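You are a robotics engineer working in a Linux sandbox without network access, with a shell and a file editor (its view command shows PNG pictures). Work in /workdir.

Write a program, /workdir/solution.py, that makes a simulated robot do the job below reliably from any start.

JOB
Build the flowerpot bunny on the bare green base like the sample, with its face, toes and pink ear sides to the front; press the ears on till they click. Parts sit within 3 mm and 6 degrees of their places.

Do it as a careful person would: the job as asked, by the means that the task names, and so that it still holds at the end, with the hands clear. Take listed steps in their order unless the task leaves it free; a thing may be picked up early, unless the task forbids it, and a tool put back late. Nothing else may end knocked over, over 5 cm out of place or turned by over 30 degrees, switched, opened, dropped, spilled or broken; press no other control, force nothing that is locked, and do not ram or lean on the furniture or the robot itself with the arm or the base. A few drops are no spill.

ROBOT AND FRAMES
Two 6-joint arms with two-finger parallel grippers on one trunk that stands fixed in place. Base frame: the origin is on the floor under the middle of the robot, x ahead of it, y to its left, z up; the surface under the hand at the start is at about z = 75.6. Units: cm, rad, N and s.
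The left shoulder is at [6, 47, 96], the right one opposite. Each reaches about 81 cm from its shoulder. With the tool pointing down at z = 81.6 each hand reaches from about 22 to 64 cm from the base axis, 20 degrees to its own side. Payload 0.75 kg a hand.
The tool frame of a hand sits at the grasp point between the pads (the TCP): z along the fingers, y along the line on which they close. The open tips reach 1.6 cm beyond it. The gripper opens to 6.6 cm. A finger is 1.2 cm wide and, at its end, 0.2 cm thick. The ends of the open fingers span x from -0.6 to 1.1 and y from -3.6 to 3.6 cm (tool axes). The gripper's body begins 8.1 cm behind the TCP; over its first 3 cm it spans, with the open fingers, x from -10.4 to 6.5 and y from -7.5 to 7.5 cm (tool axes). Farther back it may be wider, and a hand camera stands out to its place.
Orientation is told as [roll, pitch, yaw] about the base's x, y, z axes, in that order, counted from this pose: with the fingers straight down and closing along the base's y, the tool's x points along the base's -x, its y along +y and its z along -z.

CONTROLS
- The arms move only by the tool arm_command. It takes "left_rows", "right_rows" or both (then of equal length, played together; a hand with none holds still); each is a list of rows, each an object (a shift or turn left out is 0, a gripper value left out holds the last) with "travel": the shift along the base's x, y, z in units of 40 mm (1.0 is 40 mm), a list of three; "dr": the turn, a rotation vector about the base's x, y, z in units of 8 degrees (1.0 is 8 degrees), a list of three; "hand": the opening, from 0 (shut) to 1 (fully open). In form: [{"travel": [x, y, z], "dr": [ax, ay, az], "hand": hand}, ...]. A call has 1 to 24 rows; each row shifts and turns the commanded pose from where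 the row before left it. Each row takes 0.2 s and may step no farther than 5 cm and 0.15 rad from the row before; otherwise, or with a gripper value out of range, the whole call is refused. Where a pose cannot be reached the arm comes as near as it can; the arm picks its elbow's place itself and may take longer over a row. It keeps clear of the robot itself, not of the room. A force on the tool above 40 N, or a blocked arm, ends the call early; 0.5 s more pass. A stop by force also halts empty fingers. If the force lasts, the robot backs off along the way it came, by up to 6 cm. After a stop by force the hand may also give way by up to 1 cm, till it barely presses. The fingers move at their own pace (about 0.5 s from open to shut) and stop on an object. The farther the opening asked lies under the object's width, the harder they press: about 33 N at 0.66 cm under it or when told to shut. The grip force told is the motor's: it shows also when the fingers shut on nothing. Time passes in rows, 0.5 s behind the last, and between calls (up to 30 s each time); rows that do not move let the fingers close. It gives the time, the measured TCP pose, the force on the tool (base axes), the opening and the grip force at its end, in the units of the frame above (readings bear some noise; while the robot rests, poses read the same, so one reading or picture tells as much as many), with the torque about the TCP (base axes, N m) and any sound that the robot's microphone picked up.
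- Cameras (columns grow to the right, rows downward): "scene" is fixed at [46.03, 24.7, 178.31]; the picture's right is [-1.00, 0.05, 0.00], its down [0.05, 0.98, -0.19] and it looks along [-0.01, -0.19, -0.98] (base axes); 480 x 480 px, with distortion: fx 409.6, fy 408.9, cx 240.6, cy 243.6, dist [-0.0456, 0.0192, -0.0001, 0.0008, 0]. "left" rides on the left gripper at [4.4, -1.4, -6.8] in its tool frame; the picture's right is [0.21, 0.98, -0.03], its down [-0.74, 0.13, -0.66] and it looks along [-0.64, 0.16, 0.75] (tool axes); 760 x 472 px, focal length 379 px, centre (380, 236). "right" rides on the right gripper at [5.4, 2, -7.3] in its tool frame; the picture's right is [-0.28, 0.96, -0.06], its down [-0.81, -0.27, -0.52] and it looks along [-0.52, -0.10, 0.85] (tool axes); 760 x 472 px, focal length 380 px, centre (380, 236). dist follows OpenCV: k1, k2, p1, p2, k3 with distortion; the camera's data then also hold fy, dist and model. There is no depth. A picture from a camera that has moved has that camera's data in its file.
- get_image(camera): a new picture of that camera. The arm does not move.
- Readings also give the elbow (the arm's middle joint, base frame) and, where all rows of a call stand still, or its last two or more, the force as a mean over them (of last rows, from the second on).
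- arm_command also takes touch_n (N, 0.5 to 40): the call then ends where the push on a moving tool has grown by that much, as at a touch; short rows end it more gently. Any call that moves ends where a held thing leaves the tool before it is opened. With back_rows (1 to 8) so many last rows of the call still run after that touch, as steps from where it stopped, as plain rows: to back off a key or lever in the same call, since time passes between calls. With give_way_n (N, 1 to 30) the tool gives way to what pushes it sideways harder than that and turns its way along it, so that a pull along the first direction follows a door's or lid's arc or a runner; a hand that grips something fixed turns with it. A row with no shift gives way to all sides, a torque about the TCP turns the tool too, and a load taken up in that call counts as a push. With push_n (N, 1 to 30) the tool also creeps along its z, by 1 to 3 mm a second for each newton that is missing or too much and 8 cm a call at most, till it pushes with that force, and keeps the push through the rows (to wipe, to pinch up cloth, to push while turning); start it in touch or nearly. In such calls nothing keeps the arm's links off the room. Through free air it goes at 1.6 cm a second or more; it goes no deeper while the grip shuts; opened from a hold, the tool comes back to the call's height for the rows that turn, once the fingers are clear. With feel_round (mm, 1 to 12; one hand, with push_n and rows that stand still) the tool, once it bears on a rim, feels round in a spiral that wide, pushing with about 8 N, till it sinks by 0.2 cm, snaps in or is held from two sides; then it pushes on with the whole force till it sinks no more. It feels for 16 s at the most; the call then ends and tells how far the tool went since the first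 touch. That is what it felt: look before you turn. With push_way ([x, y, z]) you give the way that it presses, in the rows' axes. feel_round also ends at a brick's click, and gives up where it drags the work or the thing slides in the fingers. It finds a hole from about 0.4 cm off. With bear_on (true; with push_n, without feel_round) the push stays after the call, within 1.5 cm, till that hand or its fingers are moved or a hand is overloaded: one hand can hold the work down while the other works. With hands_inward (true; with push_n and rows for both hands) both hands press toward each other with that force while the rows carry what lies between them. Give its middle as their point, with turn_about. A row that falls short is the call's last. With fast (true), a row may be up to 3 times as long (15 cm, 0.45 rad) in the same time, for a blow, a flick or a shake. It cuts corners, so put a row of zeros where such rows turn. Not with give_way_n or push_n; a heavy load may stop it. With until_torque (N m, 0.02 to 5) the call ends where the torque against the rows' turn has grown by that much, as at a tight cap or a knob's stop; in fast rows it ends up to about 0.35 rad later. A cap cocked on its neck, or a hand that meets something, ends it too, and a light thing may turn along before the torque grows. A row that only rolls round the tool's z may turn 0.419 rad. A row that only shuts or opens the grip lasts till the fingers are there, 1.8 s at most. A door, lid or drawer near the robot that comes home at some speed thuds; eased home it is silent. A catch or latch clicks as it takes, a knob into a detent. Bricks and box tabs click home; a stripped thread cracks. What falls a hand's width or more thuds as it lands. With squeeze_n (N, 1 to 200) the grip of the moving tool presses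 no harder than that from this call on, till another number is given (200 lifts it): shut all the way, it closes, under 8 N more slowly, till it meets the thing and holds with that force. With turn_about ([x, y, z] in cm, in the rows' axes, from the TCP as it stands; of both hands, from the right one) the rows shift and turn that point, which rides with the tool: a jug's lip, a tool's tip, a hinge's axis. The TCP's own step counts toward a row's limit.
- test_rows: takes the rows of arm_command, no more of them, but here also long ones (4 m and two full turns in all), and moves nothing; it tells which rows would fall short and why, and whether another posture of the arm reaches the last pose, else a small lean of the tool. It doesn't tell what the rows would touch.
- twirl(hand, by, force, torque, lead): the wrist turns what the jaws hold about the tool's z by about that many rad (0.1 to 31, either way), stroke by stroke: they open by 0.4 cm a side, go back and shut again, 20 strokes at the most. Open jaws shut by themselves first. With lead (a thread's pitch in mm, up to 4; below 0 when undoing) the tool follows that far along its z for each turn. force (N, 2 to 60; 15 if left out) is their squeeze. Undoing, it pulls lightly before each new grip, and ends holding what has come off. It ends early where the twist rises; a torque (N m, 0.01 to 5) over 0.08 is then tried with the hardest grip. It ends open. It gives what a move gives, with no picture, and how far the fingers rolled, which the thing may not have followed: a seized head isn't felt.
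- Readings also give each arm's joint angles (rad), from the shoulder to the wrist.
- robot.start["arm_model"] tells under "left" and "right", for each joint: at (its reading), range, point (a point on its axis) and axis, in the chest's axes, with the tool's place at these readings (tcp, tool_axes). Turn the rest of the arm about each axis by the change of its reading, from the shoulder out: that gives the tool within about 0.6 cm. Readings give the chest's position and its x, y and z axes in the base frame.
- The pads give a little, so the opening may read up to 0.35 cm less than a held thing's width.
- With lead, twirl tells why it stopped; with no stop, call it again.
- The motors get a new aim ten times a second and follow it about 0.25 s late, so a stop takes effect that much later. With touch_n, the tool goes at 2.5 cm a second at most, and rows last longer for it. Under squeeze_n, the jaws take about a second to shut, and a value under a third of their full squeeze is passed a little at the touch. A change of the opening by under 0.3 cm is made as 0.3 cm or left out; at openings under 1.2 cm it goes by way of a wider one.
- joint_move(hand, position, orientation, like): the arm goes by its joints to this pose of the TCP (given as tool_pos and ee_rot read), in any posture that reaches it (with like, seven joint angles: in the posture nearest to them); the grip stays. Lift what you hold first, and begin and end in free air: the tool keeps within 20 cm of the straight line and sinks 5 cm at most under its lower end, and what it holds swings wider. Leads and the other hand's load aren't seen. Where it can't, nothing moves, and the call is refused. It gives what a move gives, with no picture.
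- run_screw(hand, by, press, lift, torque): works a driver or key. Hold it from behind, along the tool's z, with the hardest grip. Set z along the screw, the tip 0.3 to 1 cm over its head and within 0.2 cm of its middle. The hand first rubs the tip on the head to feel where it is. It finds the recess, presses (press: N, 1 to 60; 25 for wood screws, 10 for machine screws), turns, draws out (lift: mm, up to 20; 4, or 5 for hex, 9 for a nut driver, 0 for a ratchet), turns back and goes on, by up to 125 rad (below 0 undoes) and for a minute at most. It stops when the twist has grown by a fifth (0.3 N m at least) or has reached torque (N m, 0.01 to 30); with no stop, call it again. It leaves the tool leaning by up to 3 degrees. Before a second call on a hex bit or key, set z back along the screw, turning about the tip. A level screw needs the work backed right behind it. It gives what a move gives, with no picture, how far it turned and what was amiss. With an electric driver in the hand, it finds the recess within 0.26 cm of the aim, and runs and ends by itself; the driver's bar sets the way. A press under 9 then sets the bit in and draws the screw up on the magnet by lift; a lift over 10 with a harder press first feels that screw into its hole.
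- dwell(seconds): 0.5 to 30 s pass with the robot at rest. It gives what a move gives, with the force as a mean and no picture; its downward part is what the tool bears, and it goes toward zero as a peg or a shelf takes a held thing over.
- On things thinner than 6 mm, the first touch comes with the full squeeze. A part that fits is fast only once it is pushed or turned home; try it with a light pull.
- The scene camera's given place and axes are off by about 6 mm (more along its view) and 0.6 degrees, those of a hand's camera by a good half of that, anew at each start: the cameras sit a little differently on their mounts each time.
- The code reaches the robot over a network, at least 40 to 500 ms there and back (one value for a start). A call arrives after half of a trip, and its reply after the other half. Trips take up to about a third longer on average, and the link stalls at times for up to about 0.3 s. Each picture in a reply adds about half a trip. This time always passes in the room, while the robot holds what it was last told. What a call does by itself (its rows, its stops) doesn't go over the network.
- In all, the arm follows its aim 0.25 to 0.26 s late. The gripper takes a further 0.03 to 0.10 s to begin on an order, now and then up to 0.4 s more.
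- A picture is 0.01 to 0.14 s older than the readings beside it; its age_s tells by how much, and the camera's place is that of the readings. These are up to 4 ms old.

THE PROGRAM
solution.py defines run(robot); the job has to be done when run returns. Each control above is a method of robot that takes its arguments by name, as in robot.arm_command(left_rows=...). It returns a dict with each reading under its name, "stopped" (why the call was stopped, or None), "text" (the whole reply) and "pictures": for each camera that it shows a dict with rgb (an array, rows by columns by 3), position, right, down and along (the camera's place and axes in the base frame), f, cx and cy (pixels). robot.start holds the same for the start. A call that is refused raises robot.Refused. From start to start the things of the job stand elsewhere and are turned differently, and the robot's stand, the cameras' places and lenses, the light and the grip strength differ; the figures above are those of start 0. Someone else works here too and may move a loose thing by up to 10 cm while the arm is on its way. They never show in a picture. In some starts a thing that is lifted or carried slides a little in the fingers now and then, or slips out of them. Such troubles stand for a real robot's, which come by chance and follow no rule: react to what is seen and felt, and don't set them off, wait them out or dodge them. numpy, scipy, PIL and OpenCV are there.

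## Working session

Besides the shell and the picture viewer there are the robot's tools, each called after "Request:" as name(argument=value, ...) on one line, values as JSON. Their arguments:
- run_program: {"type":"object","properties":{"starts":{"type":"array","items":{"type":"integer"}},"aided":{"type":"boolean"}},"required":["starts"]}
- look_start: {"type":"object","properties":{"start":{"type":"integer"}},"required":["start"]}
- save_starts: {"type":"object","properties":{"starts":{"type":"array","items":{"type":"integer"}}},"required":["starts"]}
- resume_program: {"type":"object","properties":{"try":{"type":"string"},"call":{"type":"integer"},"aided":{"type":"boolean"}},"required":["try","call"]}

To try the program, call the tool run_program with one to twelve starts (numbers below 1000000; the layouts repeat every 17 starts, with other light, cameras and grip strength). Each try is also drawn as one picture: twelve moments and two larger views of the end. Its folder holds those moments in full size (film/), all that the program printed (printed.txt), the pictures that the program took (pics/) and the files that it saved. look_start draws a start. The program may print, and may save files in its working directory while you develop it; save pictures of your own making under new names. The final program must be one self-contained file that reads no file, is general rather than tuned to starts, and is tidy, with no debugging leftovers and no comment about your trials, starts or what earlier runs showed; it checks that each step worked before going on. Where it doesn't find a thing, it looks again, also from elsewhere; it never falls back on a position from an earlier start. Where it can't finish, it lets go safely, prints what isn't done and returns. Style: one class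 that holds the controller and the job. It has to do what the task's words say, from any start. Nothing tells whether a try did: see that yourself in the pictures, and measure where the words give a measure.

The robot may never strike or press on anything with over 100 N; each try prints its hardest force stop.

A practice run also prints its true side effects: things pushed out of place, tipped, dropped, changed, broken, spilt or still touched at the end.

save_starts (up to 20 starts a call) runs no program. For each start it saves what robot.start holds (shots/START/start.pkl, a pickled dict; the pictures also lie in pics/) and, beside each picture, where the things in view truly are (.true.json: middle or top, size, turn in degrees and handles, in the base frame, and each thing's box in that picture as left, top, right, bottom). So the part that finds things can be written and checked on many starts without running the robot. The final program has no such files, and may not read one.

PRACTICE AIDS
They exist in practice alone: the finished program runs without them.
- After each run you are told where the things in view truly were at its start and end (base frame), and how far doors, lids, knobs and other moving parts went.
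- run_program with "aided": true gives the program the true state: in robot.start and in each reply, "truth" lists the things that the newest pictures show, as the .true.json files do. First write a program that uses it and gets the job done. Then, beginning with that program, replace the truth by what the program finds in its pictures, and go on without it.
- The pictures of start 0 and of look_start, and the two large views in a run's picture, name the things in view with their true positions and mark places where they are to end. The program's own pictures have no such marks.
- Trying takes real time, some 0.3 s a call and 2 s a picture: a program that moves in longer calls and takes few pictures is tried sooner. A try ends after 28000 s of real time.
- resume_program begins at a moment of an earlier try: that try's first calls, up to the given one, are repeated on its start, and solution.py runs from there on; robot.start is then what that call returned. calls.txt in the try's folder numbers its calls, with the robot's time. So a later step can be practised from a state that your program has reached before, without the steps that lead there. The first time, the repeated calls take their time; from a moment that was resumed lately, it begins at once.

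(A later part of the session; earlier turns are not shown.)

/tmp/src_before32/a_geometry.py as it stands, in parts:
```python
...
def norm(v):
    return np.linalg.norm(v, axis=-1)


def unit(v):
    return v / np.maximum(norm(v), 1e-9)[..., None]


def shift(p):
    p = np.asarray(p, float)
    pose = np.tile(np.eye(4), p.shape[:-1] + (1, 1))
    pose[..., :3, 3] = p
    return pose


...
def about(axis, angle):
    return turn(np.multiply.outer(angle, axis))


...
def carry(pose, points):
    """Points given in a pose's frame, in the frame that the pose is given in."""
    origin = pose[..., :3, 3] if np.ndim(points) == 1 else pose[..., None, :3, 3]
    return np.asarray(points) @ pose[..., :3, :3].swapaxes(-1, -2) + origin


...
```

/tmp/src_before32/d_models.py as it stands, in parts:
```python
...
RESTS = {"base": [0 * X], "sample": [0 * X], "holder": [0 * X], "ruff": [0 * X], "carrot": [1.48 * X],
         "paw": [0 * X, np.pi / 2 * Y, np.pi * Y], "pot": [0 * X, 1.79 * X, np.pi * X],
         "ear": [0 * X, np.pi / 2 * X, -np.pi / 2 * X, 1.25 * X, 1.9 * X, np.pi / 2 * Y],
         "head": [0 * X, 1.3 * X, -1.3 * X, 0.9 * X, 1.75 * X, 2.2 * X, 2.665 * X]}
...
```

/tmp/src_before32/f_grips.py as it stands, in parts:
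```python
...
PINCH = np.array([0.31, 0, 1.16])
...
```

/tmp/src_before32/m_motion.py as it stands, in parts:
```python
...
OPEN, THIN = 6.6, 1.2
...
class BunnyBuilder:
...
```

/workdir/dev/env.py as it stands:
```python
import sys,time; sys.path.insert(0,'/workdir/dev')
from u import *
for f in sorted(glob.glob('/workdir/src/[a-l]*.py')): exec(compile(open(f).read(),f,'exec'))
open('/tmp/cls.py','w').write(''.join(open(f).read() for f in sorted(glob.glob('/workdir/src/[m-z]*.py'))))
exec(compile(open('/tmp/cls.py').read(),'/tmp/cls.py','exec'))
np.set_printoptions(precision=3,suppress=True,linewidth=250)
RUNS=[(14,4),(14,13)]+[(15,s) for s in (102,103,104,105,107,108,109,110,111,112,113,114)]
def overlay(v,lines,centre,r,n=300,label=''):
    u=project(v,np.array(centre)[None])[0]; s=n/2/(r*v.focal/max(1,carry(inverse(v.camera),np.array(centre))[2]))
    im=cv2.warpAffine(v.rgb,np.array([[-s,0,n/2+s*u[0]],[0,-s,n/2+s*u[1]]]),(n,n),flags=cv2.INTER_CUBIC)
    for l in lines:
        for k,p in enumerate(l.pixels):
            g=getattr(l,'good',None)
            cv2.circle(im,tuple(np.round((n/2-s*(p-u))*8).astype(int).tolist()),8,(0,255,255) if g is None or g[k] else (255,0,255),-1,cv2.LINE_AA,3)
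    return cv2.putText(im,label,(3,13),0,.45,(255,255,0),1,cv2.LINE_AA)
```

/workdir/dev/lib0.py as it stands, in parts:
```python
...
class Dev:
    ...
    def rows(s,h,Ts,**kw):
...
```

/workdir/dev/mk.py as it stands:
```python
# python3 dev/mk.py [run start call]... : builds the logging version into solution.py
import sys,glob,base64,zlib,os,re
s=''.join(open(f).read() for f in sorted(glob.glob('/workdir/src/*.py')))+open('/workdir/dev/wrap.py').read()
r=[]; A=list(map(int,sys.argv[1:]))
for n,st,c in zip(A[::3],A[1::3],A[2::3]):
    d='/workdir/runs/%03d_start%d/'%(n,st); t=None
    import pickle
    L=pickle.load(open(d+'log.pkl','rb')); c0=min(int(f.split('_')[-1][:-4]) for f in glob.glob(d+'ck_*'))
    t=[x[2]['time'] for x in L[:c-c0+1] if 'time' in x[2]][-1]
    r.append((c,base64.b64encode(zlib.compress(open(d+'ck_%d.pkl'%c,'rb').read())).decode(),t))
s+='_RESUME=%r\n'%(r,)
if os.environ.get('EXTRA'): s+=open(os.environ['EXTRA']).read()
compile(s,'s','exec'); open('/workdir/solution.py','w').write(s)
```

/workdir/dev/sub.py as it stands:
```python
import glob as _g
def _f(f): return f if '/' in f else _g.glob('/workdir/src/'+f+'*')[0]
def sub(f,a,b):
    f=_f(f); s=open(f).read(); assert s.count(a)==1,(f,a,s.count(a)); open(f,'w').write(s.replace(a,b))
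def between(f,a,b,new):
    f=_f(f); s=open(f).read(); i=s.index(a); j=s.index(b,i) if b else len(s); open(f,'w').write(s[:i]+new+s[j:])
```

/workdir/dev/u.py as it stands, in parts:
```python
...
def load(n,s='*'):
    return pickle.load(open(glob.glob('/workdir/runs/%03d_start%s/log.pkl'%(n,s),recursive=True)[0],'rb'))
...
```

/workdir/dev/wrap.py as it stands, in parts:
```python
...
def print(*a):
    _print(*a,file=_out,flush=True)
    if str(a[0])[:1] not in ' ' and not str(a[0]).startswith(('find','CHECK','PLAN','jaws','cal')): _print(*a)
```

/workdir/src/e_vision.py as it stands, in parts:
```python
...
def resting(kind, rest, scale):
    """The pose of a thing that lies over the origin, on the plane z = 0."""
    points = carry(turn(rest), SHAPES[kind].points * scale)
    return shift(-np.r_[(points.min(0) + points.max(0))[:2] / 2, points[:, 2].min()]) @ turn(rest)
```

```bash
cd /workdir && cat > /tmp/e7.py <<'EOF'
exec(open('/workdir/dev/sub.py').read())
between('p_','        if anyhow:','        rests = [resting(','''        axis, tilt = unit(np.cross(up + 1e-6 * Y, Z)), np.arctan2(norm(up[:2]), up[2])
        if anyhow and thing.kind == "head":
            rests += [norm(RESTS["head"][1]) * axis, tilt * axis]
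        elif anyhow:
            rests += RESTS[thing.kind][1:3] + [tilt * axis] * (thing.hand is None)
''')
between('f_','# Where each kind may be pinched','ROUND_KINDS','''LEVEL_LINES = carry(about(Z, np.radians(range(0, 180, 15))), Y)
# Where each kind may be pinched: (y, z, the line on which the fingers close, width, drawback).
PINCHES = {"paw": [(0, 0.9, X, 2.22, 0), (0, 0.9, Y, 3.24, 0.3), (0, 0.5, Y, 3.24, 0.6), (0, 0.5, X, 2.22, 0.6)],
           "carrot": [(0.1, 3.5, X, 1.5, 0), (0.2, 0.8, X, 0.72, 1.5)],
           "pot": [(0, 0.9, X, 5.52, 0), (0, 2.4, X, 4.85, 1)],
           "ruff": [(0, 0.8, line, 4.72, 0) for line in LEVEL_LINES],
           "head": [*[(0, 1.9, line, 4.95, 0) for line in LEVEL_LINES],
                    *[(0, 1.9, unit(line + rise * Z), 4.95, 1) for line in LEVEL_LINES[::2] for rise in (0.6, -0.6)]],
           "ear": [(0, 3.2, Y, 0.92, 0), *[(y, 3.0, X, 1.73, 1.5) for y in (0.3, -0.3)],
                   *[(y, 2.78, Z, 5.56, 3) for y in (0.25, -0.25)]]}
''')
between('f_','    poses = [shift([0, y * scale','    widths, drawbacks = np.repeat','''    poses = [shift([0, y * scale, z * scale]) @ about(unit(np.cross(Y, line)), np.arccos(line @ Y))
             @ about(Z, flip) @ leans @ shift(-PINCH) for y, z, line, _, _ in PINCHES[kind] for flip in (0, np.pi)]
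''')
EOF
python3 /tmp/e7.py; export OMP_NUM_THREADS=1; time python3 dev/cover.py "[3,5]" 12
```

```text
pot [0. 0. 0.] median 3.4 time 1
pot [1.8 0.  0. ] median 6.3 time 3 | k8 cost inf gap 4.5 [62. 13.] | k10 cost 220 gap 1.4 [64.  2.]
pot [3.1 0.  0. ] median 7.4 time 3
head [0. 0. 0.] median 0.8 time 5
head [1.3 0.  0. ] median 3.3 time 9
head [-1.3 -0.  -0. ] median 3.2 time 9 | k8 cost inf gap 0.4 [61. -3.]
head [0.9 0.  0. ] median 2.1 time 9
head [1.8 0.  0. ] median 3.9 time 9
head [2.2 0.  0. ] median 4.5 time 10
head [2.7 0.  0. ] median 5.5 time 11
real	6m54.656s
user	13m37.329s
sys	0m2.395s
```

```bash
cd /workdir && sed -i '/^MOST_SETBACKS = 7  # DEV/d' src/m_motion.py && cat > dev/drops.py <<'EOF'

_command=BunnyBuilder.command; _due={'pot':2,'head':2,'ruff':1}; _rng=np.random.default_rng()
def _command2(b,arm,rows,**o):
    if arm.load and _due.get(arm.load.kind,0) and len(rows)>=7 and sum(norm(r.get('travel',[0,0,0])) for r in rows)>2.5 and _rng.uniform()<.8:
        _due[arm.load.kind]-=1; k=int(_rng.integers(4,min(len(rows),14))); rows=[dict(r) for r in rows[:k]]
        rows[-2]['hand']=min(1,(arm.width+.9)/OPEN); print('DROP',arm.load.kind,k)
        _command(b,arm,rows); _command(b,arm,[{'hand':0},{}]); arm.landings=0
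        return 'let go for a test'
    return _command(b,arm,rows,**o)
BunnyBuilder.command=_command2
EOF
EXTRA=dev/drops.py python3 dev/mk.py; rm -rf dev/src_028; cp -r src dev/src_028; (nohup sh -c 'for i in $(seq 300); do free -m | sed -n 2p; sleep 20; done' > /tmp/mon.txt 2>&1 &)
```

```text
(no output)
```

Request:
run_program(starts=[145,150,155,156,157,159,160,161,163,164,165,168], aided=true)

```text
start 145: the program ran to its end; ended at 2564 s after 1254 calls; force stops 0; side effects: none; picture: runs/028_start145/film.png
truly, at the start (base frame, cm): green plaster base middle [48.0, -4.0, 80.6], turned -89.0 degrees; wooden bunny paw middle [42.1, 21.5, 76.8], turned 105.0 degrees; wooden bunny paw middle [35.6, 14.0, 76.8], turned 114.0 degrees; flowered clay pot middle [55.9, 13.6, 78.5], turned 95.0 degrees; blue pleated ruff middle [48.8, 5.9, 76.5], turned 179.0 degrees; wooden bunny head middle [36.2, 5.1, 78.3], turned 71.0 degrees; wooden carrot ornament middle [36.4, -12.7, 76.7], turned 122.0 degrees; wooden bunny ear middle [47.2, -15.5, 80.3], turned -71.0 degrees; wooden bunny ear middle [46.4, -19.8, 80.3], turned -36.0 degrees; drying peg holder middle [45.7, -20.1, 77.2], turned -95.0 degrees; sample flowerpot bunny middle [53.7, -36.0, 85.3], turned -90.0 degrees; rubber stamp middle [63.1, -31.3, 77.3], turned -89.0 degrees; ink pad middle [64.9, -17.9, 76.9], turned -82.0 degrees; wooden gift tag middle [62.9, -8.9, 76.2], turned 10.0 degrees
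truly, at the end (base frame, cm): green plaster base middle [48.0, -4.0, 80.6], turned -89.0 degrees; wooden bunny paw middle [44.8, -5.5, 78.3], turned -89.0 degrees; wooden bunny paw middle [44.7, -2.6, 78.3], turned -90.0 degrees; flowered clay pot middle [48.4, -0.8, 79.9], turned -60.0 degrees; blue pleated ruff middle [49.6, 6.2, 76.5], turned -176.0 degrees; wooden bunny head middle [36.2, 5.1, 78.3], turned 71.0 degrees; wooden carrot ornament middle [47.3, -8.1, 79.5], turned 80.0 degrees; wooden bunny ear middle [47.2, -15.5, 80.3], turned -71.0 degrees; wooden bunny ear middle [46.4, -19.8, 80.3], turned -36.0 degrees; sample flowerpot bunny middle [53.7, -36.0, 85.3], turned -90.0 degrees; drying peg holder middle [45.7, -20.1, 77.2], turned -95.0 degrees; rubber stamp middle [63.1, -31.3, 77.3], turned -89.0 degrees; wooden plaque middle [72.7, -35.7, 76.5], turned -82.0 degrees; ink pad middle [64.9, -17.9, 76.9], turned -82.0 degrees
truly, parts that move: soap pump plunger slides from 0 (shut) to 12 (open) mm: -0 at the start, -0 to -0 on the way, -0 at the end; ink pad lid turns from 0 (shut) to 180 (open) degrees: 180 at the start, 180 to 180 on the way, 180 at the end
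DROP pot 9
Setback: the left arm was held up: let go for a test
Setback: no loose pot is in sight
Setback: no loose pot is in sight
Setback: no loose pot is in sight
Setback: no loose pot is in sight
Setback: no loose pot is in sight
Setback: no loose pot is in sight
Setback: no loose pot is in sight
Setback: no loose pot is in sight
Setback: no loose pot is in sight
Setback: no loose pot is in sight
Setback: no loose pot is in sight
Setback: no loose pot is in sight
Setback: no loose pot is in sight
Setback: no loose pot is in sight
Not done: the pot is not in its seat; the ruff is not in its seat; the head is not in its seat; the ear is not in its seat; the ear is not in its seat
wall 3645 cpu 528

start 150: the program ran to its end; ended at 2926 s after 1426 calls; force stops 0; side effects: pb head on the floor; gift dispenser was pushed out of place; picture: runs/028_start150/film.png
truly, at the start (base frame, cm): 
truly, at the end (base frame, cm): 
truly, parts that move: soap pump plunger slides from 0 (shut) to 12 (open) mm: -0 at the start, -0 to -0 on the way, -0 at the end; ink pad lid turns from 0 (shut) to 180 (open) degrees: 180 at the start, 180 to 180 on the way, 180 at the end
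Setback: the pot is not where it was
FOUND pot 0.51 [64.2 10.  77.3] [-0. -0.  1.]
DROP pot 12
Setback: the left arm was held up: let go for a test
FOUND pot 0.59 [54.3  8.6 77.3] [ 0.64  0.73 -0.22]
DROP pot 12
Setback: the right arm was held up: let go for a test
FOUND pot 0.55 [38.2  0.3 77.3] [ 0.98 -0.05 -0.22]
DROP ruff 5
Setback: the left arm was held up: let go for a test
DROP head 13
Setback: the left arm was held up: let go for a test
Setback: no loose head is in sight
Setback: no loose head is in sight
Setback: no loose head is in sight
Setback: no loose head is in sight
Setback: no loose head is in sight
Setback: no loose head is in sight
Setback: no loose head is in sight
Setback: no loose head is in sight
Setback: no loose head is in sight
Setback: no loose head is in sight
Not done: the head is not in its seat; the ear is not in its seat; the ear is not in its seat
wall 4756 cpu 1145

start 155: the program ran to its end; ended at 2470 s after 1116 calls; force stops 1, the hardest at 40 N; side effects: none; picture: runs/028_start155/film.png
truly, at the start (base frame, cm): green plaster base middle [47.4, 1.7, 81.1], turned -108.0 degrees; wooden bunny paw middle [45.3, 14.2, 77.2], turned -131.0 degrees; wooden bunny paw middle [33.2, -6.7, 77.2], turned 171.0 degrees; flowered clay pot middle [44.9, 22.4, 79.0], turned 62.0 degrees; blue pleated ruff middle [37.8, 10.3, 76.9], turned -15.0 degrees; wooden bunny head middle [54.9, 17.2, 78.8], turned 139.0 degrees; wooden carrot ornament middle [47.4, -9.8, 77.1], turned 172.0 degrees; wooden bunny ear middle [41.9, -8.7, 80.8], turned -3.0 degrees; wooden bunny ear middle [38.8, -14.4, 80.8], turned 91.0 degrees; drying peg holder middle [39.4, -13.1, 77.6], turned -113.0 degrees; sample flowerpot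 bunny middle [42.4, -28.6, 86.0], turned -103.0 degrees; ink pad middle [54.1, -13.1, 77.3], turned -103.0 degrees; rubber stamp middle [53.2, -27.5, 77.8], turned -92.0 degrees; ink pad lid middle [61.3, -14.7, 76.7], turned to 180.0 degrees (shut 0.0, open 180.0); wooden gift tag middle [61.2, -1.3, 76.6], turned -45.0 degrees; wooden plaque middle [63.4, -31.5, 76.8], turned -140.0 degrees
truly, at the end (base frame, cm): green plaster base middle [47.5, 1.6, 81.1], turned -107.0 degrees; wooden bunny paw middle [44.6, 4.1, 78.7], turned -107.0 degrees; wooden bunny paw middle [43.7, 1.1, 78.7], turned -107.0 degrees; flowered clay pot middle [48.6, 1.2, 80.5], turned 15.0 degrees; blue pleated ruff middle [37.8, 10.3, 76.9], turned -15.0 degrees; wooden bunny head middle [59.7, 22.9, 78.8], turned 140.0 degrees; wooden carrot ornament middle [45.5, -2.3, 80.0], turned 60.0 degrees; wooden bunny ear middle [41.9, -8.7, 80.8], turned -3.0 degrees; wooden bunny ear middle [38.8, -14.4, 80.8], turned 91.0 degrees; sample flowerpot bunny middle [42.4, -28.6, 86.0], turned -103.0 degrees; rubber stamp middle [53.2, -27.5, 77.8], turned -92.0 degrees; wooden plaque middle [63.4, -31.5, 76.8], turned -140.0 degrees; soap pump plunger middle [79.6, -30.6, 94.5], slid to -0.0 (shut 0.0, open 1.2); soap pump middle [80.4, -30.9, 85.3], turned -113.0 degrees; drying peg holder middle [39.4, -13.1, 77.6], turned -113.0 degrees; ink pad middle [54.1, -13.1, 77.3], turned -103.0 degrees
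truly, parts that move: ink pad lid turns from 0 (shut) to 180 (open) degrees: 180 at the start, 180 to 180 on the way, 180 at the end; soap pump plunger slides from 0 (shut) to 12 (open) mm: -0 at the start, -0 to -0 on the way, -0 at the end
DROP pot 11
Setback: the left arm was held up: let go for a test
FOUND head 0.81 [59.4 22.8 78.7] [0. 0. 1.]
FOUND pot 0.7 [48.9 18.1 78.8] [ 0.01 -0.   -1.  ]
DROP pot 8
Setback: the left arm was held up: let go for a test
Setback: no loose pot is in sight
Setback: no loose pot is in sight
Setback: no loose pot is in sight
Setback: no loose pot is in sight
Setback: no loose pot is in sight
Setback: no loose pot is in sight
Setback: no loose pot is in sight
Setback: no loose pot is in sight
Setback: no loose pot is in sight
Setback: no loose pot is in sight
Setback: no loose pot is in sight
Setback: no loose pot is in sight
Setback: no loose pot is in sight
Not done: the pot is not in its seat; the ruff is not in its seat; the head is not in its seat; the ear is not in its seat; the ear is not in its seat
wall 3528 cpu 524

start 156: the program ran to its end; ended at 2708 s after 1162 calls; force stops 0; side effects: none; picture: runs/028_start156/film.png
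truly, at the start (base frame, cm): green plaster base middle [46.1, -5.3, 81.4], turned -79.0 degrees; wooden bunny paw middle [41.8, -16.6, 77.3], turned 36.0 degrees; wooden bunny paw middle [58.1, 21.1, 77.3], turned -42.0 degrees; flowered clay pot middle [42.7, 13.3, 79.2], turned -62.0 degrees; blue pleated ruff middle [45.9, 23.8, 77.1], turned -148.0 degrees; wooden bunny head middle [52.7, 4.6, 79.0], turned -47.0 degrees; wooden carrot ornament middle [49.8, -17.1, 77.3], turned -88.0 degrees; wooden bunny ear middle [35.0, -8.6, 81.1], turned 45.0 degrees; wooden bunny ear middle [35.0, -16.9, 81.1], turned -64.0 degrees; drying peg holder middle [35.1, -14.4, 77.8], turned -97.0 degrees; sample flowerpot bunny middle [45.8, -36.5, 86.4], turned -94.0 degrees
truly, at the end (base frame, cm): green plaster base middle [46.4, -5.5, 81.4], turned -76.0 degrees; wooden bunny paw middle [43.4, -7.9, 78.9], turned -76.0 degrees; wooden bunny paw middle [42.6, -4.8, 78.9], turned -77.0 degrees; flowered clay pot middle [47.5, -5.2, 83.6], turned 21.0 degrees; blue pleated ruff middle [45.9, 23.8, 77.1], turned -148.0 degrees; wooden bunny head middle [52.7, 4.6, 79.0], turned -47.0 degrees; wooden carrot ornament middle [46.7, -9.9, 80.3], turned -165.0 degrees; wooden bunny ear middle [35.0, -8.6, 81.1], turned 45.0 degrees; wooden bunny ear middle [35.0, -16.9, 81.1], turned -64.0 degrees; sample flowerpot bunny middle [45.8, -36.5, 86.4], turned -94.0 degrees; rubber stamp middle [56.3, -33.3, 77.8], turned -93.0 degrees; soap pump plunger middle [79.1, -37.0, 94.7], slid to -0.0 (shut 0.0, open 1.2); wooden plaque middle [65.0, -40.0, 77.0], turned -94.0 degrees; ink pad middle [60.4, -21.9, 77.4], turned -85.0 degrees; soap pump middle [79.9, -37.3, 85.5],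 turned -112.0 degrees; measuring cup middle [73.3, -34.6, 78.8], turned -97.0 degrees
truly, parts that move: soap pump plunger slides from 0 (shut) to 12 (open) mm: -0 at the start, -0 to -0 on the way, -0 at the end; ink pad lid turns from 0 (shut) to 180 (open) degrees: 180 at the start, 180 to 180 on the way, 180 at the end
DROP pot 6
Setback: the right arm was held up: let go for a test
Setback: the pot is not where it should be
Setback: the pot is not where it should be
DROP pot 4
Setback: the right arm was held up: let go for a test
Setback: no loose pot is in sight
FOUND base 0.42 [46.  -5.8 77.7] [-0.01  0.01  1.  ]
Setback: no loose pot is in sight
Setback: no loose pot is in sight
Setback: no loose pot is in sight
Setback: no loose pot is in sight
Setback: no loose pot is in sight
Setback: no loose pot is in sight
Setback: no loose pot is in sight
Setback: no loose pot is in sight
Setback: no loose pot is in sight
Setback: no loose pot is in sight
Not done: the pot is not in its seat; the ruff is not in its seat; the head is not in its seat; the ear is not in its seat; the ear is not in its seat
wall 3904 cpu 527

start 157: the program ran to its end; ended at 2644 s after 1376 calls; force stops 0; side effects: none; picture: runs/028_start157/film.png
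truly, at the start (base frame, cm): green plaster base middle [51.6, -9.1, 80.3], turned -125.0 degrees; wooden bunny paw middle [44.9, -2.5, 76.4], turned -32.0 degrees; wooden bunny paw middle [42.6, -11.3, 76.4], turned -180.0 degrees; flowered clay pot middle [58.0, -1.2, 78.1], turned -100.0 degrees; blue pleated ruff middle [63.3, 12.4, 76.1], turned -166.0 degrees; wooden bunny head middle [46.8, 15.6, 77.9], turned 129.0 degrees; wooden carrot ornament middle [49.3, -32.2, 76.3], turned 123.0 degrees; wooden bunny ear middle [45.1, -20.3, 80.0], turned 106.0 degrees; wooden bunny ear middle [46.5, -25.5, 80.0], turned 99.0 degrees; sample flowerpot bunny middle [48.5, -41.2, 85.1], turned -103.0 degrees; drying peg holder middle [47.6, -24.8, 76.7], turned -75.0 degrees; rubber stamp middle [60.3, -41.8, 77.0], turned -109.0 degrees; ink pad middle [64.0, -27.4, 76.5], turned -99.0 degrees; wooden plaque middle [69.1, -45.4, 76.0], turned -96.0 degrees; wooden gift tag middle [66.0, -17.1, 75.8], turned -4.0 degrees; ink pad lid middle [71.8, -28.6, 76.0], turned to 180.0 degrees (shut 0.0, open 180.0)
truly, at the end (base frame, cm): green plaster base middle [52.1, -9.2, 80.3], turned -119.0 degrees; wooden bunny paw middle [48.3, -8.9, 77.9], turned -119.0 degrees; wooden bunny paw middle [49.8, -6.2, 77.9], turned -118.0 degrees; flowered clay pot middle [53.1, -9.7, 79.7], turned 135.0 degrees; blue pleated ruff middle [53.0, -9.8, 82.6], turned 135.0 degrees; wooden bunny head middle [66.7, 6.4, 78.1], turned -56.0 degrees; wooden carrot ornament middle [49.4, -12.5, 79.2], turned 61.0 degrees; wooden bunny ear middle [45.1, -20.3, 80.0], turned 106.0 degrees; wooden bunny ear middle [46.5, -25.5, 80.0], turned 99.0 degrees; sample flowerpot bunny middle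 [48.5, -41.2, 85.1], turned -103.0 degrees; drying peg holder middle [47.6, -24.8, 76.7], turned -75.0 degrees; rubber stamp middle [60.3, -41.8, 77.0], turned -109.0 degrees; ink pad middle [64.1, -27.5, 76.5], turned -99.0 degrees; soap pump plunger middle [83.3, -42.9, 93.7], slid to -0.0 (shut 0.0, open 1.2); wooden plaque middle [69.1, -45.4, 76.0], turned -96.0 degrees; ink pad lid middle [71.9, -28.8, 76.0], turned to 180.0 degrees (shut 0.0, open 180.0)
truly, parts that move: ink pad lid turns from 0 (shut) to 180 (open) degrees: 180 at the start, 180 to 180 on the way, 180 at the end; soap pump plunger slides from 0 (shut) to 12 (open) mm: -0 at the start, -0 to -0 on the way, -0 at the end
DROP pot 11
Setback: the right arm was held up: let go for a test
Setback: the pot is not where it should be
Setback: the pot is not where it should be
DROP pot 6
Setback: the right arm was held up: let go for a test
FOUND pot 0.57 [ 59.2 -20.4  77.8] [-0.72 -0.66 -0.2 ]
DROP ruff 5
Setback: the right arm was held up: let go for a test
FOUND ruff 0.62 [51.6  4.1 75.9] [0. 0. 1.]
DROP head 11
Setback: the right arm was held up: let go for a test
FOUND head 0.67 [ 52.  -25.3  77.6] [-0.87 -0.26 -0.41]
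DROP head 12
Setback: the right arm was held up: let go for a test
Setback: no grip gets the head to its seat
Setback: no grip gets the head to its seat
Setback: no grip gets the head to its seat
Setback: no grip gets the head to its seat
Setback: no grip gets the head to its seat
Setback: no grip gets the head to its seat
Setback: no grip gets the head to its seat
Setback: no grip gets the head to its seat
Not done: the head is not in its seat; the ear is not in its seat; the ear is not in its seat
wall 3853 cpu 431

start 159: the program ran to its end; ended at 1978 s after 1082 calls; force stops 0; side effects: none; picture: runs/028_start159/film.png
truly, at the start (base frame, cm): green plaster base middle [44.7, -12.1, 79.9], turned 11.0 degrees; wooden bunny paw middle [40.0, -23.9, 75.8], turned -103.0 degrees; wooden bunny paw middle [54.9, 9.6, 75.8], turned 155.0 degrees; flowered clay pot middle [39.2, 5.7, 77.7], turned 62.0 degrees; blue pleated ruff middle [47.8, 10.9, 75.5], turned 179.0 degrees; wooden bunny head middle [47.3, 3.5, 77.5], turned -126.0 degrees; wooden carrot ornament middle [47.5, -25.4, 75.8], turned 11.0 degrees; wooden bunny ear middle [33.2, -20.1, 79.6], turned -17.0 degrees; wooden bunny ear middle [34.2, -25.3, 79.6], turned -101.0 degrees; drying peg holder middle [34.4, -24.2, 76.2], turned -92.0 degrees; sample flowerpot bunny middle [41.3, -44.2, 85.0], turned -97.0 degrees; ink pad middle [55.9, -31.6, 75.9], turned -102.0 degrees; wooden gift tag middle [56.6, -16.4, 75.2], turned 18.0 degrees; rubber stamp middle [52.2, -42.6, 76.4], turned -108.0 degrees; ink pad lid middle [63.5, -33.2, 75.4], turned to 180.0 degrees (shut 0.0, open 180.0); wooden gift tag middle [67.9, -23.6, 75.2], turned -28.0 degrees
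truly, at the end (base frame, cm): green plaster base middle [44.8, -12.2, 79.9], turned 12.0 degrees; wooden bunny paw middle [47.2, -15.3, 77.4], turned 12.0 degrees; wooden bunny paw middle [44.0, -16.1, 77.4], turned 12.0 degrees; flowered clay pot middle [44.6, -11.0, 79.3], turned 54.0 degrees; blue pleated ruff middle [44.6, -11.0, 82.4], turned -151.0 degrees; wooden bunny head middle [44.5, -11.0, 85.2], turned 13.0 degrees; wooden carrot ornament middle [49.3, -12.0, 78.8], turned 102.0 degrees; wooden bunny ear middle [45.6, -10.8, 89.8], turned 11.0 degrees; wooden bunny ear middle [43.5, -11.2, 89.8], turned 15.0 degrees; sample flowerpot bunny middle [41.3, -44.2, 85.0], turned -97.0 degrees; rubber stamp middle [52.2, -42.6, 76.4], turned -108.0 degrees; soap pump plunger middle [74.3, -48.0, 93.1], slid to -0.0 (shut 0.0, open 1.2); ink pad middle [55.9, -31.6, 75.9], turned -102.0 degrees; soap pump middle [75.2, -48.4, 84.0], turned -117.0 degrees; drying peg holder middle [34.4, -24.2, 76.2], turned -92.0 degrees; wooden plaque middle [60.0, -49.8, 75.5], turned -99.0 degrees
truly, parts that move: ink pad lid turns from 0 (shut) to 180 (open) degrees: 180 at the start, 180 to 180 on the way, 180 at the end; soap pump plunger slides from 0 (shut) to 12 (open) mm: -0 at the start, -0 to -0 on the way, -0 at the end
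DROP pot 11
Setback: the right arm was held up: let go for a test
FOUND head 0.73 [47.   5.2 78.2] [-0.02  0.    1.  ]
FOUND pot 0.51 [43.2 -3.3 78.3] [ 0.66 -0.73 -0.19]
DROP pot 9
Setback: the right arm was held up: let go for a test
FOUND pot 0.51 [33.4 -0.3 78.1] [ 0.23  0.95 -0.2 ]
DROP ruff 4
Setback: the left arm was held up: let go for a test
FOUND ruff 0.59 [48.3 10.5 76.3] [-0.01  0.    1.  ]
Setback: the right arm was held up: stopped in row 5 (right hand): the held thing left the tool; the commanded pose is now the measured one
FOUND head 0.74 [41.9  0.9 78.2] [-0.02  0.    1.  ]
DROP head 4
Setback: the right arm was held up: let go for a test
FOUND head 0.76 [43.4 -1.5 78.2] [-0.01  0.    1.  ]
Setback: the base is not where it was
DROP head 5
Setback: the right arm was held up: let go for a test
FOUND head 0.74 [ 45.9 -25.5  78.3] [-0.02  0.    1.  ]
The bunny is built.
wall 3041 cpu 386

start 160: the program ran to its end; ended at 2351 s after 1085 calls; force stops 0; side effects: pb pot on the floor; picture: runs/028_start160/film.png
truly, at the start (base frame, cm): green plaster base middle [53.9, -12.9, 79.9], turned -103.0 degrees; wooden bunny paw middle [40.4, -25.0, 75.9], turned -171.0 degrees; wooden bunny paw middle [43.3, 8.9, 75.9], turned 149.0 degrees; flowered clay pot middle [44.6, -0.1, 77.7], turned -125.0 degrees; blue pleated ruff middle [49.6, 11.3, 75.6], turned 96.0 degrees; wooden bunny head middle [60.7, -4.9, 77.6], turned -70.0 degrees; wooden carrot ornament middle [43.4, -17.9, 75.9], turned 166.0 degrees; wooden bunny ear middle [45.8, -27.7, 79.6], turned -177.0 degrees; wooden bunny ear middle [47.1, -31.0, 79.6], turned -45.0 degrees; drying peg holder middle [45.9, -30.5, 76.3], turned -92.0 degrees; sample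 flowerpot bunny middle [48.3, -47.6, 84.9], turned -99.0 degrees; ink pad middle [60.2, -32.9, 76.1], turned -120.0 degrees
truly, at the end (base frame, cm): green plaster base middle [53.9, -12.9, 79.9], turned -104.0 degrees; wooden bunny paw middle [50.1, -13.6, 77.5], turned -104.0 degrees; wooden bunny paw middle [50.9, -10.5, 77.5], turned -103.0 degrees; flowered clay pot middle [20.5, 73.2, 1.7], turned -25.0 degrees; blue pleated ruff middle [49.6, 11.3, 75.6], turned 96.0 degrees; wooden bunny head middle [60.7, -4.9, 77.6], turned -70.0 degrees; wooden carrot ornament middle [52.2, -16.9, 78.8], turned 47.0 degrees; wooden bunny ear middle [45.8, -27.7, 79.6], turned -177.0 degrees; wooden bunny ear middle [47.1, -31.0, 79.6], turned -45.0 degrees; sample flowerpot bunny middle [48.3, -47.6, 84.9], turned -99.0 degrees; drying peg holder middle [45.9, -30.5, 76.3], turned -92.0 degrees; rubber stamp middle [59.5, -47.2, 76.6], turned -63.0 degrees; ink pad middle [60.2, -32.9, 76.1], turned -120.0 degrees; ink pad lid middle [66.9, -36.8, 75.5], turned to 180.0 degrees (shut 0.0, open 180.0); wooden gift tag middle [67.1, -23.9, 75.4], turned -2.0 degrees; wooden plaque middle [69.3, -51.1, 75.6], turned -97.0 degrees
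truly, parts that move: ink pad lid turns from 0 (shut) to 180 (open) degrees: 180 at the start, 180 to 180 on the way, 180 at the end; soap pump plunger slides from 0 (shut) to 12 (open) mm: -0 at the start, -0 to -0 on the way, -0 at the end; top drawer unit drawer slides from 0 (shut) to 455 (open) mm: 0 at the start, 0 to 0 on the way, 0 at the end
DROP pot 7
Setback: the right arm was held up: let go for a test
FOUND pot 0.51 [44.4  1.7 77.8] [ 0.44 -0.88 -0.2 ]
DROP pot 7
Setback: the right arm was held up: let go for a test
Setback: no loose pot is in sight
Setback: no loose pot is in sight
Setback: no loose pot is in sight
Setback: no loose pot is in sight
Setback: no loose pot is in sight
Setback: no loose pot is in sight
Setback: no loose pot is in sight
Setback: no loose pot is in sight
Setback: no loose pot is in sight
Setback: no loose pot is in sight
Setback: no loose pot is in sight
Setback: no loose pot is in sight
Setback: no loose pot is in sight
Not done: the pot is not in its seat; the ruff is not in its seat; the head is not in its seat; the ear is not in its seat; the ear is not in its seat
wall 3384 cpu 518

start 161: the program ran to its end; ended at 2089 s after 978 calls; force stops 0; side effects: none; picture: runs/028_start161/film.png
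truly, at the start (base frame, cm): green plaster base middle [46.2, 5.1, 80.9], turned -87.0 degrees; wooden bunny paw middle [32.0, 30.6, 76.9], turned -70.0 degrees; wooden bunny paw middle [44.4, -8.0, 76.9], turned -129.0 degrees; flowered clay pot middle [42.4, 15.1, 78.7], turned -13.0 degrees; blue pleated ruff middle [35.0, 2.1, 76.7], turned -52.0 degrees; wooden bunny head middle [35.0, 10.4, 78.5], turned 127.0 degrees; wooden carrot ornament middle [33.1, -8.8, 76.9], turned 13.0 degrees; wooden bunny ear middle [38.3, -9.5, 80.6], turned -16.0 degrees; wooden bunny ear middle [39.0, -13.9, 80.6], turned -123.0 degrees; sample flowerpot bunny middle [49.4, -28.3, 85.7], turned -85.0 degrees; drying peg holder middle [39.9, -13.2, 77.3], turned -82.0 degrees; rubber stamp middle [59.8, -23.4, 77.6], turned -119.0 degrees; wooden gift tag middle [57.8, 0.9, 76.4], turned -24.0 degrees; ink pad middle [66.6, -11.2, 77.0], turned -103.0 degrees; wooden plaque middle [71.2, -28.2, 76.6], turned 98.0 degrees; soap pump middle [64.7, 13.4, 77.7], turned 97.0 degrees
truly, at the end (base frame, cm): green plaster base middle [46.6, 5.1, 80.9], turned -84.0 degrees; wooden bunny paw middle [43.4, 3.2, 78.5], turned -84.0 degrees; wooden bunny paw middle [43.1, 6.2, 78.5], turned -84.0 degrees; flowered clay pot middle [47.7, 5.1, 80.2], turned -146.0 degrees; blue pleated ruff middle [47.7, 5.1, 83.2], turned 179.0 degrees; wooden bunny head middle [47.8, 5.2, 85.9], turned -85.0 degrees; wooden carrot ornament middle [46.3, 0.8, 79.8], turned 97.0 degrees; wooden bunny ear middle [47.9, 4.2, 90.3], turned -84.0 degrees; wooden bunny ear middle [47.7, 6.2, 90.3], turned -86.0 degrees; sample flowerpot bunny middle [49.4, -28.3, 85.7], turned -85.0 degrees; rubber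 stamp middle [59.8, -23.4, 77.6], turned -119.0 degrees; drying peg holder middle [39.9, -13.2, 77.3], turned -82.0 degrees; wooden plaque middle [71.2, -28.2, 76.6], turned 98.0 degrees; wooden stir stick middle [73.1, 27.3, 76.4], turned 162.0 degrees
truly, parts that move: ink pad lid turns from 0 (shut) to 180 (open) degrees: 180 at the start, 180 to 180 on the way, 180 at the end; soap pump plunger slides from 0 (shut) to 12 (open) mm: -0 at the start, -0 to -0 on the way, -0 at the end; top drawer unit drawer slides from 0 (shut) to 455 (open) mm: 0 at the start, 0 to 0 on the way, 0 at the end
DROP pot 7
Setback: the left arm was held up: let go for a test
FOUND pot 0.5 [46.1 16.8 78.7] [ 0.03  0.98 -0.21]
DROP pot 5
Setback: the left arm was held up: let go for a test
FOUND pot 0.52 [44.4 20.  78.8] [ 0.34 -0.92 -0.2 ]
Setback: the left arm was held up: stopped in row 5 (left hand): the held thing left the tool; the commanded pose is now the measured one
FOUND pot 0.55 [39.7 18.1 78.7] [ 0.72 -0.66 -0.21]
DROP ruff 8
Setback: the left arm was held up: let go for a test
FOUND ruff 0.65 [34.1  3.2 76.8] [0. 0. 1.]
DROP head 6
Setback: the left arm was held up: let go for a test
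FOUND head 0.67 [33.   5.2 78.5] [ 0.57 -0.79 -0.23]
DROP head 11
Setback: the left arm was held up: let go for a test
FOUND head 0.62 [41.3 15.6 78.9] [-0.75  0.5   0.43]
The bunny is built.
wall 3188 cpu 338

start 163: the program ran to its end; ended at 2463 s after 1275 calls; force stops 0; side effects: none; picture: runs/028_start163/film.png
truly, at the start (base frame, cm): green plaster base middle [44.1, -14.0, 81.0], turned -174.0 degrees; wooden bunny paw middle [28.8, 9.5, 76.9], turned -143.0 degrees; wooden bunny paw middle [42.2, 22.5, 76.9], turned 39.0 degrees; flowered clay pot middle [43.9, 13.2, 78.8], turned 16.0 degrees; blue pleated ruff middle [33.9, 11.9, 76.7], turned 27.0 degrees; wooden bunny head middle [40.0, 0.1, 78.6], turned -129.0 degrees; wooden carrot ornament middle [33.4, -0.5, 76.9], turned -29.0 degrees; wooden bunny ear middle [33.1, -9.7, 80.7], turned -175.0 degrees; wooden bunny ear middle [35.2, -16.1, 80.7], turned -114.0 degrees; drying peg holder middle [34.2, -15.3, 77.3], turned -86.0 degrees; sample flowerpot bunny middle [43.4, -38.3, 86.0], turned -91.0 degrees; wooden gift tag middle [55.4, -13.3, 76.4], turned 2.0 degrees; ink pad middle [54.8, -23.8, 77.0], turned -93.0 degrees; rubber stamp middle [53.3, -34.2, 77.6], turned -89.0 degrees; soap pump middle [60.5, 0.8, 77.7], turned 89.0 degrees; ink pad lid middle [61.9, -24.2, 76.5], turned to 180.0 degrees (shut 0.0, open 180.0)
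truly, at the end (base frame, cm): green plaster base middle [45.2, -9.8, 81.0], turned -174.0 degrees; wooden bunny paw middle [43.2, -6.4, 78.5], turned -174.0 degrees; wooden bunny paw middle [46.4, -6.1, 78.5], turned -174.0 degrees; flowered clay pot middle [45.3, -10.9, 80.4], turned -158.0 degrees; blue pleated ruff middle [45.3, -11.0, 83.4], turned 134.0 degrees; wooden bunny head middle [65.1, -5.2, 78.7], turned 80.0 degrees; wooden carrot ornament middle [40.8, -9.5, 79.9], turned 23.0 degrees; wooden bunny ear middle [33.1, -9.7, 80.7], turned -175.0 degrees; wooden bunny ear middle [35.1, -16.0, 80.7], turned -114.0 degrees; sample flowerpot bunny middle [43.4, -38.3, 86.0], turned -91.0 degrees; rubber stamp middle [53.6, -34.3, 77.6], turned -97.0 degrees; soap pump plunger middle [75.3, -37.2, 94.3], slid to -0.0 (shut 0.0, open 1.2); wooden plaque middle [61.4, -41.2, 76.6], turned -90.0 degrees; soap pump middle [76.1, -37.4, 85.1], turned -108.0 degrees; ink pad middle [56.1, -23.5, 77.0], turned -99.0 degrees; measuring cup middle [69.3, -35.2, 78.4], turned -93.0 degrees
truly, parts that move: ink pad lid turns from 0 (shut) to 180 (open) degrees: 180 at the start, 180 to 180 on the way, 180 at the end; soap pump plunger slides from 0 (shut) to 12 (open) mm: -0 at the start, -0 to -0 on the way, -0 at the end
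DROP pot 11
Setback: the right arm was held up: let go for a test
FOUND pot 0.7 [ 38.1 -28.4  78.6] [-0. -0. -1.]
Setback: the right arm was held up: stopped in row 5 (right hand): the held thing left the tool; the commanded pose is now the measured one
FOUND pot 0.52 [ 30.3 -39.7  78.6] [ 0.91  0.36 -0.21]
DROP pot 12
Setback: the right arm was held up: let go for a test
FOUND pot 0.55 [ 49.3 -30.2  79. ] [-0.79  0.37 -0.48]
DROP ruff 12
Setback: the right arm was held up: let go for a test
FOUND ruff 0.62 [34.5  0.8 76.5] [0. 0. 1.]
DROP head 13
Setback: the right arm was held up: let go for a test
Setback: no grip gets the head to its seat
Setback: no grip gets the head to its seat
Setback: no grip gets the head to its seat
Setback: no grip gets the head to its seat
Setback: no grip gets the head to its seat
Setback: no grip gets the head to its seat
Setback: no grip gets the head to its seat
Setback: no grip gets the head to its seat
Setback: no grip gets the head to its seat
Setback: no grip gets the head to its seat
Not done: the head is not in its seat; the ear is not in its seat; the ear is not in its seat
wall 3667 cpu 484

start 164: the program ran to its end; ended at 2841 s after 1259 calls; force stops 0; side effects: none; picture: runs/028_start164/film.png
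truly, at the start (base frame, cm): green plaster base middle [50.4, 2.0, 79.9], turned -87.0 degrees; wooden bunny paw middle [38.3, 3.5, 75.8], turned -25.0 degrees; wooden bunny paw middle [55.8, 19.7, 75.8], turned -173.0 degrees; flowered clay pot middle [56.3, 13.3, 77.6], turned -63.0 degrees; blue pleated ruff middle [45.8, 36.5, 75.5], turned 178.0 degrees; wooden bunny head middle [41.9, 20.5, 77.4], turned 87.0 degrees; wooden carrot ornament middle [57.3, -16.7, 75.8], turned -13.0 degrees; wooden bunny ear middle [46.2, -11.5, 79.6], turned -64.0 degrees; wooden bunny ear middle [45.3, -14.6, 79.6], turned -157.0 degrees; drying peg holder middle [44.5, -15.8, 76.2], turned -96.0 degrees; sample flowerpot bunny middle [53.8, -29.4, 84.9], turned -82.0 degrees; rubber stamp middle [63.7, -24.2, 76.4], turned -67.0 degrees; wooden gift tag middle [66.0, -2.6, 75.2], turned 9.0 degrees; ink pad middle [70.1, -11.9, 75.9], turned -129.0 degrees
truly, at the end (base frame, cm): green plaster base middle [50.5, 1.9, 79.9], turned -87.0 degrees; wooden bunny paw middle [46.8, 3.3, 77.4], turned -87.0 degrees; wooden bunny paw middle [47.0, 0.2, 77.4], turned -88.0 degrees; flowered clay pot middle [51.6, 2.0, 79.2], turned -180.0 degrees; blue pleated ruff middle [45.8, 36.5, 75.5], turned 178.0 degrees; wooden bunny head middle [41.9, 20.5, 77.4], turned 87.0 degrees; wooden carrot ornament middle [49.9, -2.4, 78.7], turned 125.0 degrees; wooden bunny ear middle [46.2, -11.5, 79.6], turned -64.0 degrees; wooden bunny ear middle [45.3, -14.6, 79.6], turned -157.0 degrees; sample flowerpot bunny middle [53.8, -29.4, 84.9], turned -82.0 degrees; rubber stamp middle [63.7, -24.2, 76.4], turned -67.0 degrees; drying peg holder middle [44.5, -15.8, 76.2], turned -96.0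 degrees
truly, parts that move: soap pump plunger slides from 0 (shut) to 12 (open) mm: -0 at the start, -0 to -0 on the way, -0 at the end; ink pad lid turns from 0 (shut) to 180 (open) degrees: 180 at the start, 180 to 180 on the way, 180 at the end; top drawer unit drawer slides from 0 (shut) to 455 (open) mm: 0 at the start, 0 to 0 on the way, 0 at the end
DROP pot 10
Setback: the left arm was held up: let go for a test
Setback: no loose pot is in sight
Setback: no loose pot is in sight
Setback: no loose pot is in sight
Setback: no loose pot is in sight
Setback: no loose pot is in sight
Setback: no loose pot is in sight
Setback: no loose pot is in sight
Setback: no loose pot is in sight
Setback: no loose pot is in sight
Setback: no loose pot is in sight
Setback: no loose pot is in sight
Setback: the carrot does not sit in its place
Setback: no loose pot is in sight
Setback: no loose pot is in sight
Not done: the pot is not in its seat; the ruff is not in its seat; the head is not in its seat; the ear is not in its seat; the ear is not in its seat
wall 3909 cpu 540

start 165: the program ran to its end; ended at 2238 s after 1171 calls; force stops 0; side effects: none; picture: runs/028_start165/film.png
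truly, at the start (base frame, cm): green plaster base middle [51.0, 12.2, 81.2], turned 89.0 degrees; wooden bunny paw middle [49.9, 31.8, 77.3], turned -90.0 degrees; wooden bunny paw middle [57.0, -5.2, 77.3], turned -3.0 degrees; flowered clay pot middle [38.2, 38.7, 79.1], turned 26.0 degrees; blue pleated ruff middle [43.4, 20.1, 77.0], turned -138.0 degrees; wooden bunny head middle [53.0, 23.6, 78.9], turned 24.0 degrees; wooden carrot ornament middle [45.1, -20.5, 77.2], turned 15.0 degrees; wooden bunny ear middle [42.5, -6.1, 80.9], turned -97.0 degrees; wooden bunny ear middle [45.8, -8.0, 80.9], turned 122.0 degrees; drying peg holder middle [45.5, -9.5, 77.7], turned -48.0 degrees; sample flowerpot bunny middle [56.0, -22.0, 86.1], turned -81.0 degrees; wooden gift tag middle [65.6, 5.3, 76.7], turned -173.0 degrees
truly, at the end (base frame, cm): green plaster base middle [50.8, 11.6, 81.2], turned 88.0 degrees; wooden bunny paw middle [54.3, 13.0, 78.8], turned 88.0 degrees; wooden bunny paw middle [54.2, 9.9, 78.8], turned 88.0 degrees; flowered clay pot middle [49.7, 11.6, 80.6], turned 45.0 degrees; blue pleated ruff middle [49.7, 11.6, 83.5], turned 114.0 degrees; wooden bunny head middle [49.7, 11.6, 86.2], turned 87.0 degrees; wooden carrot ornament middle [51.8, 15.8, 80.1], turned -4.0 degrees; wooden bunny ear middle [49.8, 12.6, 90.6], turned 87.0 degrees; wooden bunny ear middle [49.6, 10.6, 90.6], turned 88.0 degrees; sample flowerpot bunny middle [56.0, -22.0, 86.1], turned -81.0 degrees; drying peg holder middle [45.4, -9.4, 77.7], turned -48.0 degrees
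truly, parts that move: soap pump plunger slides from 0 (shut) to 12 (open) mm: -0 at the start, -0 to -0 on the way, -0 at the end; ink pad lid turns from 0 (shut) to 180 (open) degrees: 180 at the start, 180 to 180 on the way, 180 at the end
DROP pot 9
Setback: the left arm was held up: let go for a test
FOUND pot 0.52 [46.3 32.5 79. ] [ 0.81 -0.55 -0.21]
DROP pot 7
Setback: the left arm was held up: let go for a test
FOUND base 0.33 [51.2 11.7 77.3] [-0.   -0.01  1.  ]
Setback: the pot is not where it should be
Setback: something is in the left hand's way
Setback: the pot is not where it should be
Setback: the pot is not where it should be
Setback: the pot is not where it should be
DROP ruff 7
Setback: the left arm was held up: let go for a test
FOUND ruff 0.61 [41.3 20.4 77.1] [-0. -0.  1.]
DROP head 8
Setback: the left arm was held up: let go for a test
Setback: no grip gets the head to its seat
DROP head 11
Setback: the left arm was held up: let go for a test
FOUND head 0.7 [55.1 38.6 79.2] [0.79 0.57 0.25]
The bunny is built.
wall 3746 cpu 436

start 168: the program ran to its end; ended at 1764 s after 1090 calls; force stops 0; side effects: none; picture: runs/028_start168/film.png
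truly, at the start (base frame, cm): green plaster base middle [46.4, 3.3, 81.6], turned -72.0 degrees; wooden bunny paw middle [40.4, 37.7, 77.6], turned 29.0 degrees; wooden bunny paw middle [56.1, -1.5, 77.6], turned 156.0 degrees; flowered clay pot middle [53.3, 23.7, 79.4], turned 58.0 degrees; blue pleated ruff middle [47.6, 16.3, 77.3], turned 36.0 degrees; wooden bunny head middle [39.7, 24.5, 79.2], turned -164.0 degrees; wooden carrot ornament middle [56.5, -13.6, 77.5], turned 61.0 degrees; wooden bunny ear middle [43.2, -9.9, 81.3], turned 21.0 degrees; wooden bunny ear middle [42.4, -12.6, 81.3], turned -175.0 degrees; drying peg holder middle [42.4, -12.6, 78.0], turned -110.0 degrees; sample flowerpot bunny middle [55.1, -24.5, 86.6], turned -82.0 degrees
truly, at the end (base frame, cm): green plaster base middle [46.7, 3.0, 81.6], turned -67.0 degrees; wooden bunny paw middle [44.1, 0.1, 79.1], turned -67.0 degrees; wooden bunny paw middle [42.8, 3.1, 79.1], turned -66.0 degrees; flowered clay pot middle [54.1, 12.6, 79.3], turned -132.0 degrees; blue pleated ruff middle [47.6, 16.3, 77.3], turned 36.0 degrees; wooden bunny head middle [39.7, 24.5, 79.2], turned -164.0 degrees; wooden carrot ornament middle [47.6, -1.3, 80.5], turned 98.0 degrees; wooden bunny ear middle [43.2, -9.9, 81.3], turned 21.0 degrees; wooden bunny ear middle [42.4, -12.6, 81.3], turned -175.0 degrees; sample flowerpot bunny middle [55.1, -24.5, 86.6], turned -82.0 degrees; drying peg holder middle [42.4, -12.6, 78.0], turned -110.0 degrees; rubber stamp middle [64.9, -18.0, 78.2], turned -79.0 degrees
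truly, parts that move: soap pump plunger slides from 0 (shut) to 12 (open) mm: -0 at the start, -0 to -0 on the way, -0 at the end; ink pad lid turns from 0 (shut) to 180 (open) degrees: 180 at the start, 180 to 180 on the way, 180 at the end
DROP pot 10
Setback: the left arm was held up: let go for a test
FOUND pot 0.59 [54.1 12.2 79.5] [ 0.6   0.77 -0.21]
Setback: no grip gets the pot to its seat
Setback: no grip gets the pot to its seat
Setback: no grip gets the pot to its seat
Setback: no grip gets the pot to its seat
Setback: no grip gets the pot to its seat
Setback: no grip gets the pot to its seat
Setback: no grip gets the pot to its seat
Setback: no grip gets the pot to its seat
Setback: no grip gets the pot to its seat
Setback: no grip gets the pot to its seat
Setback: no grip gets the pot to its seat
Setback: no grip gets the pot to its seat
Setback: no grip gets the pot to its seat
Setback: no grip gets the pot to its seat
Not done: the pot is not in its seat; the ruff is not in its seat; the head is not in its seat; the ear is not in its seat; the ear is not in its seat
wall 2262 cpu 187
```

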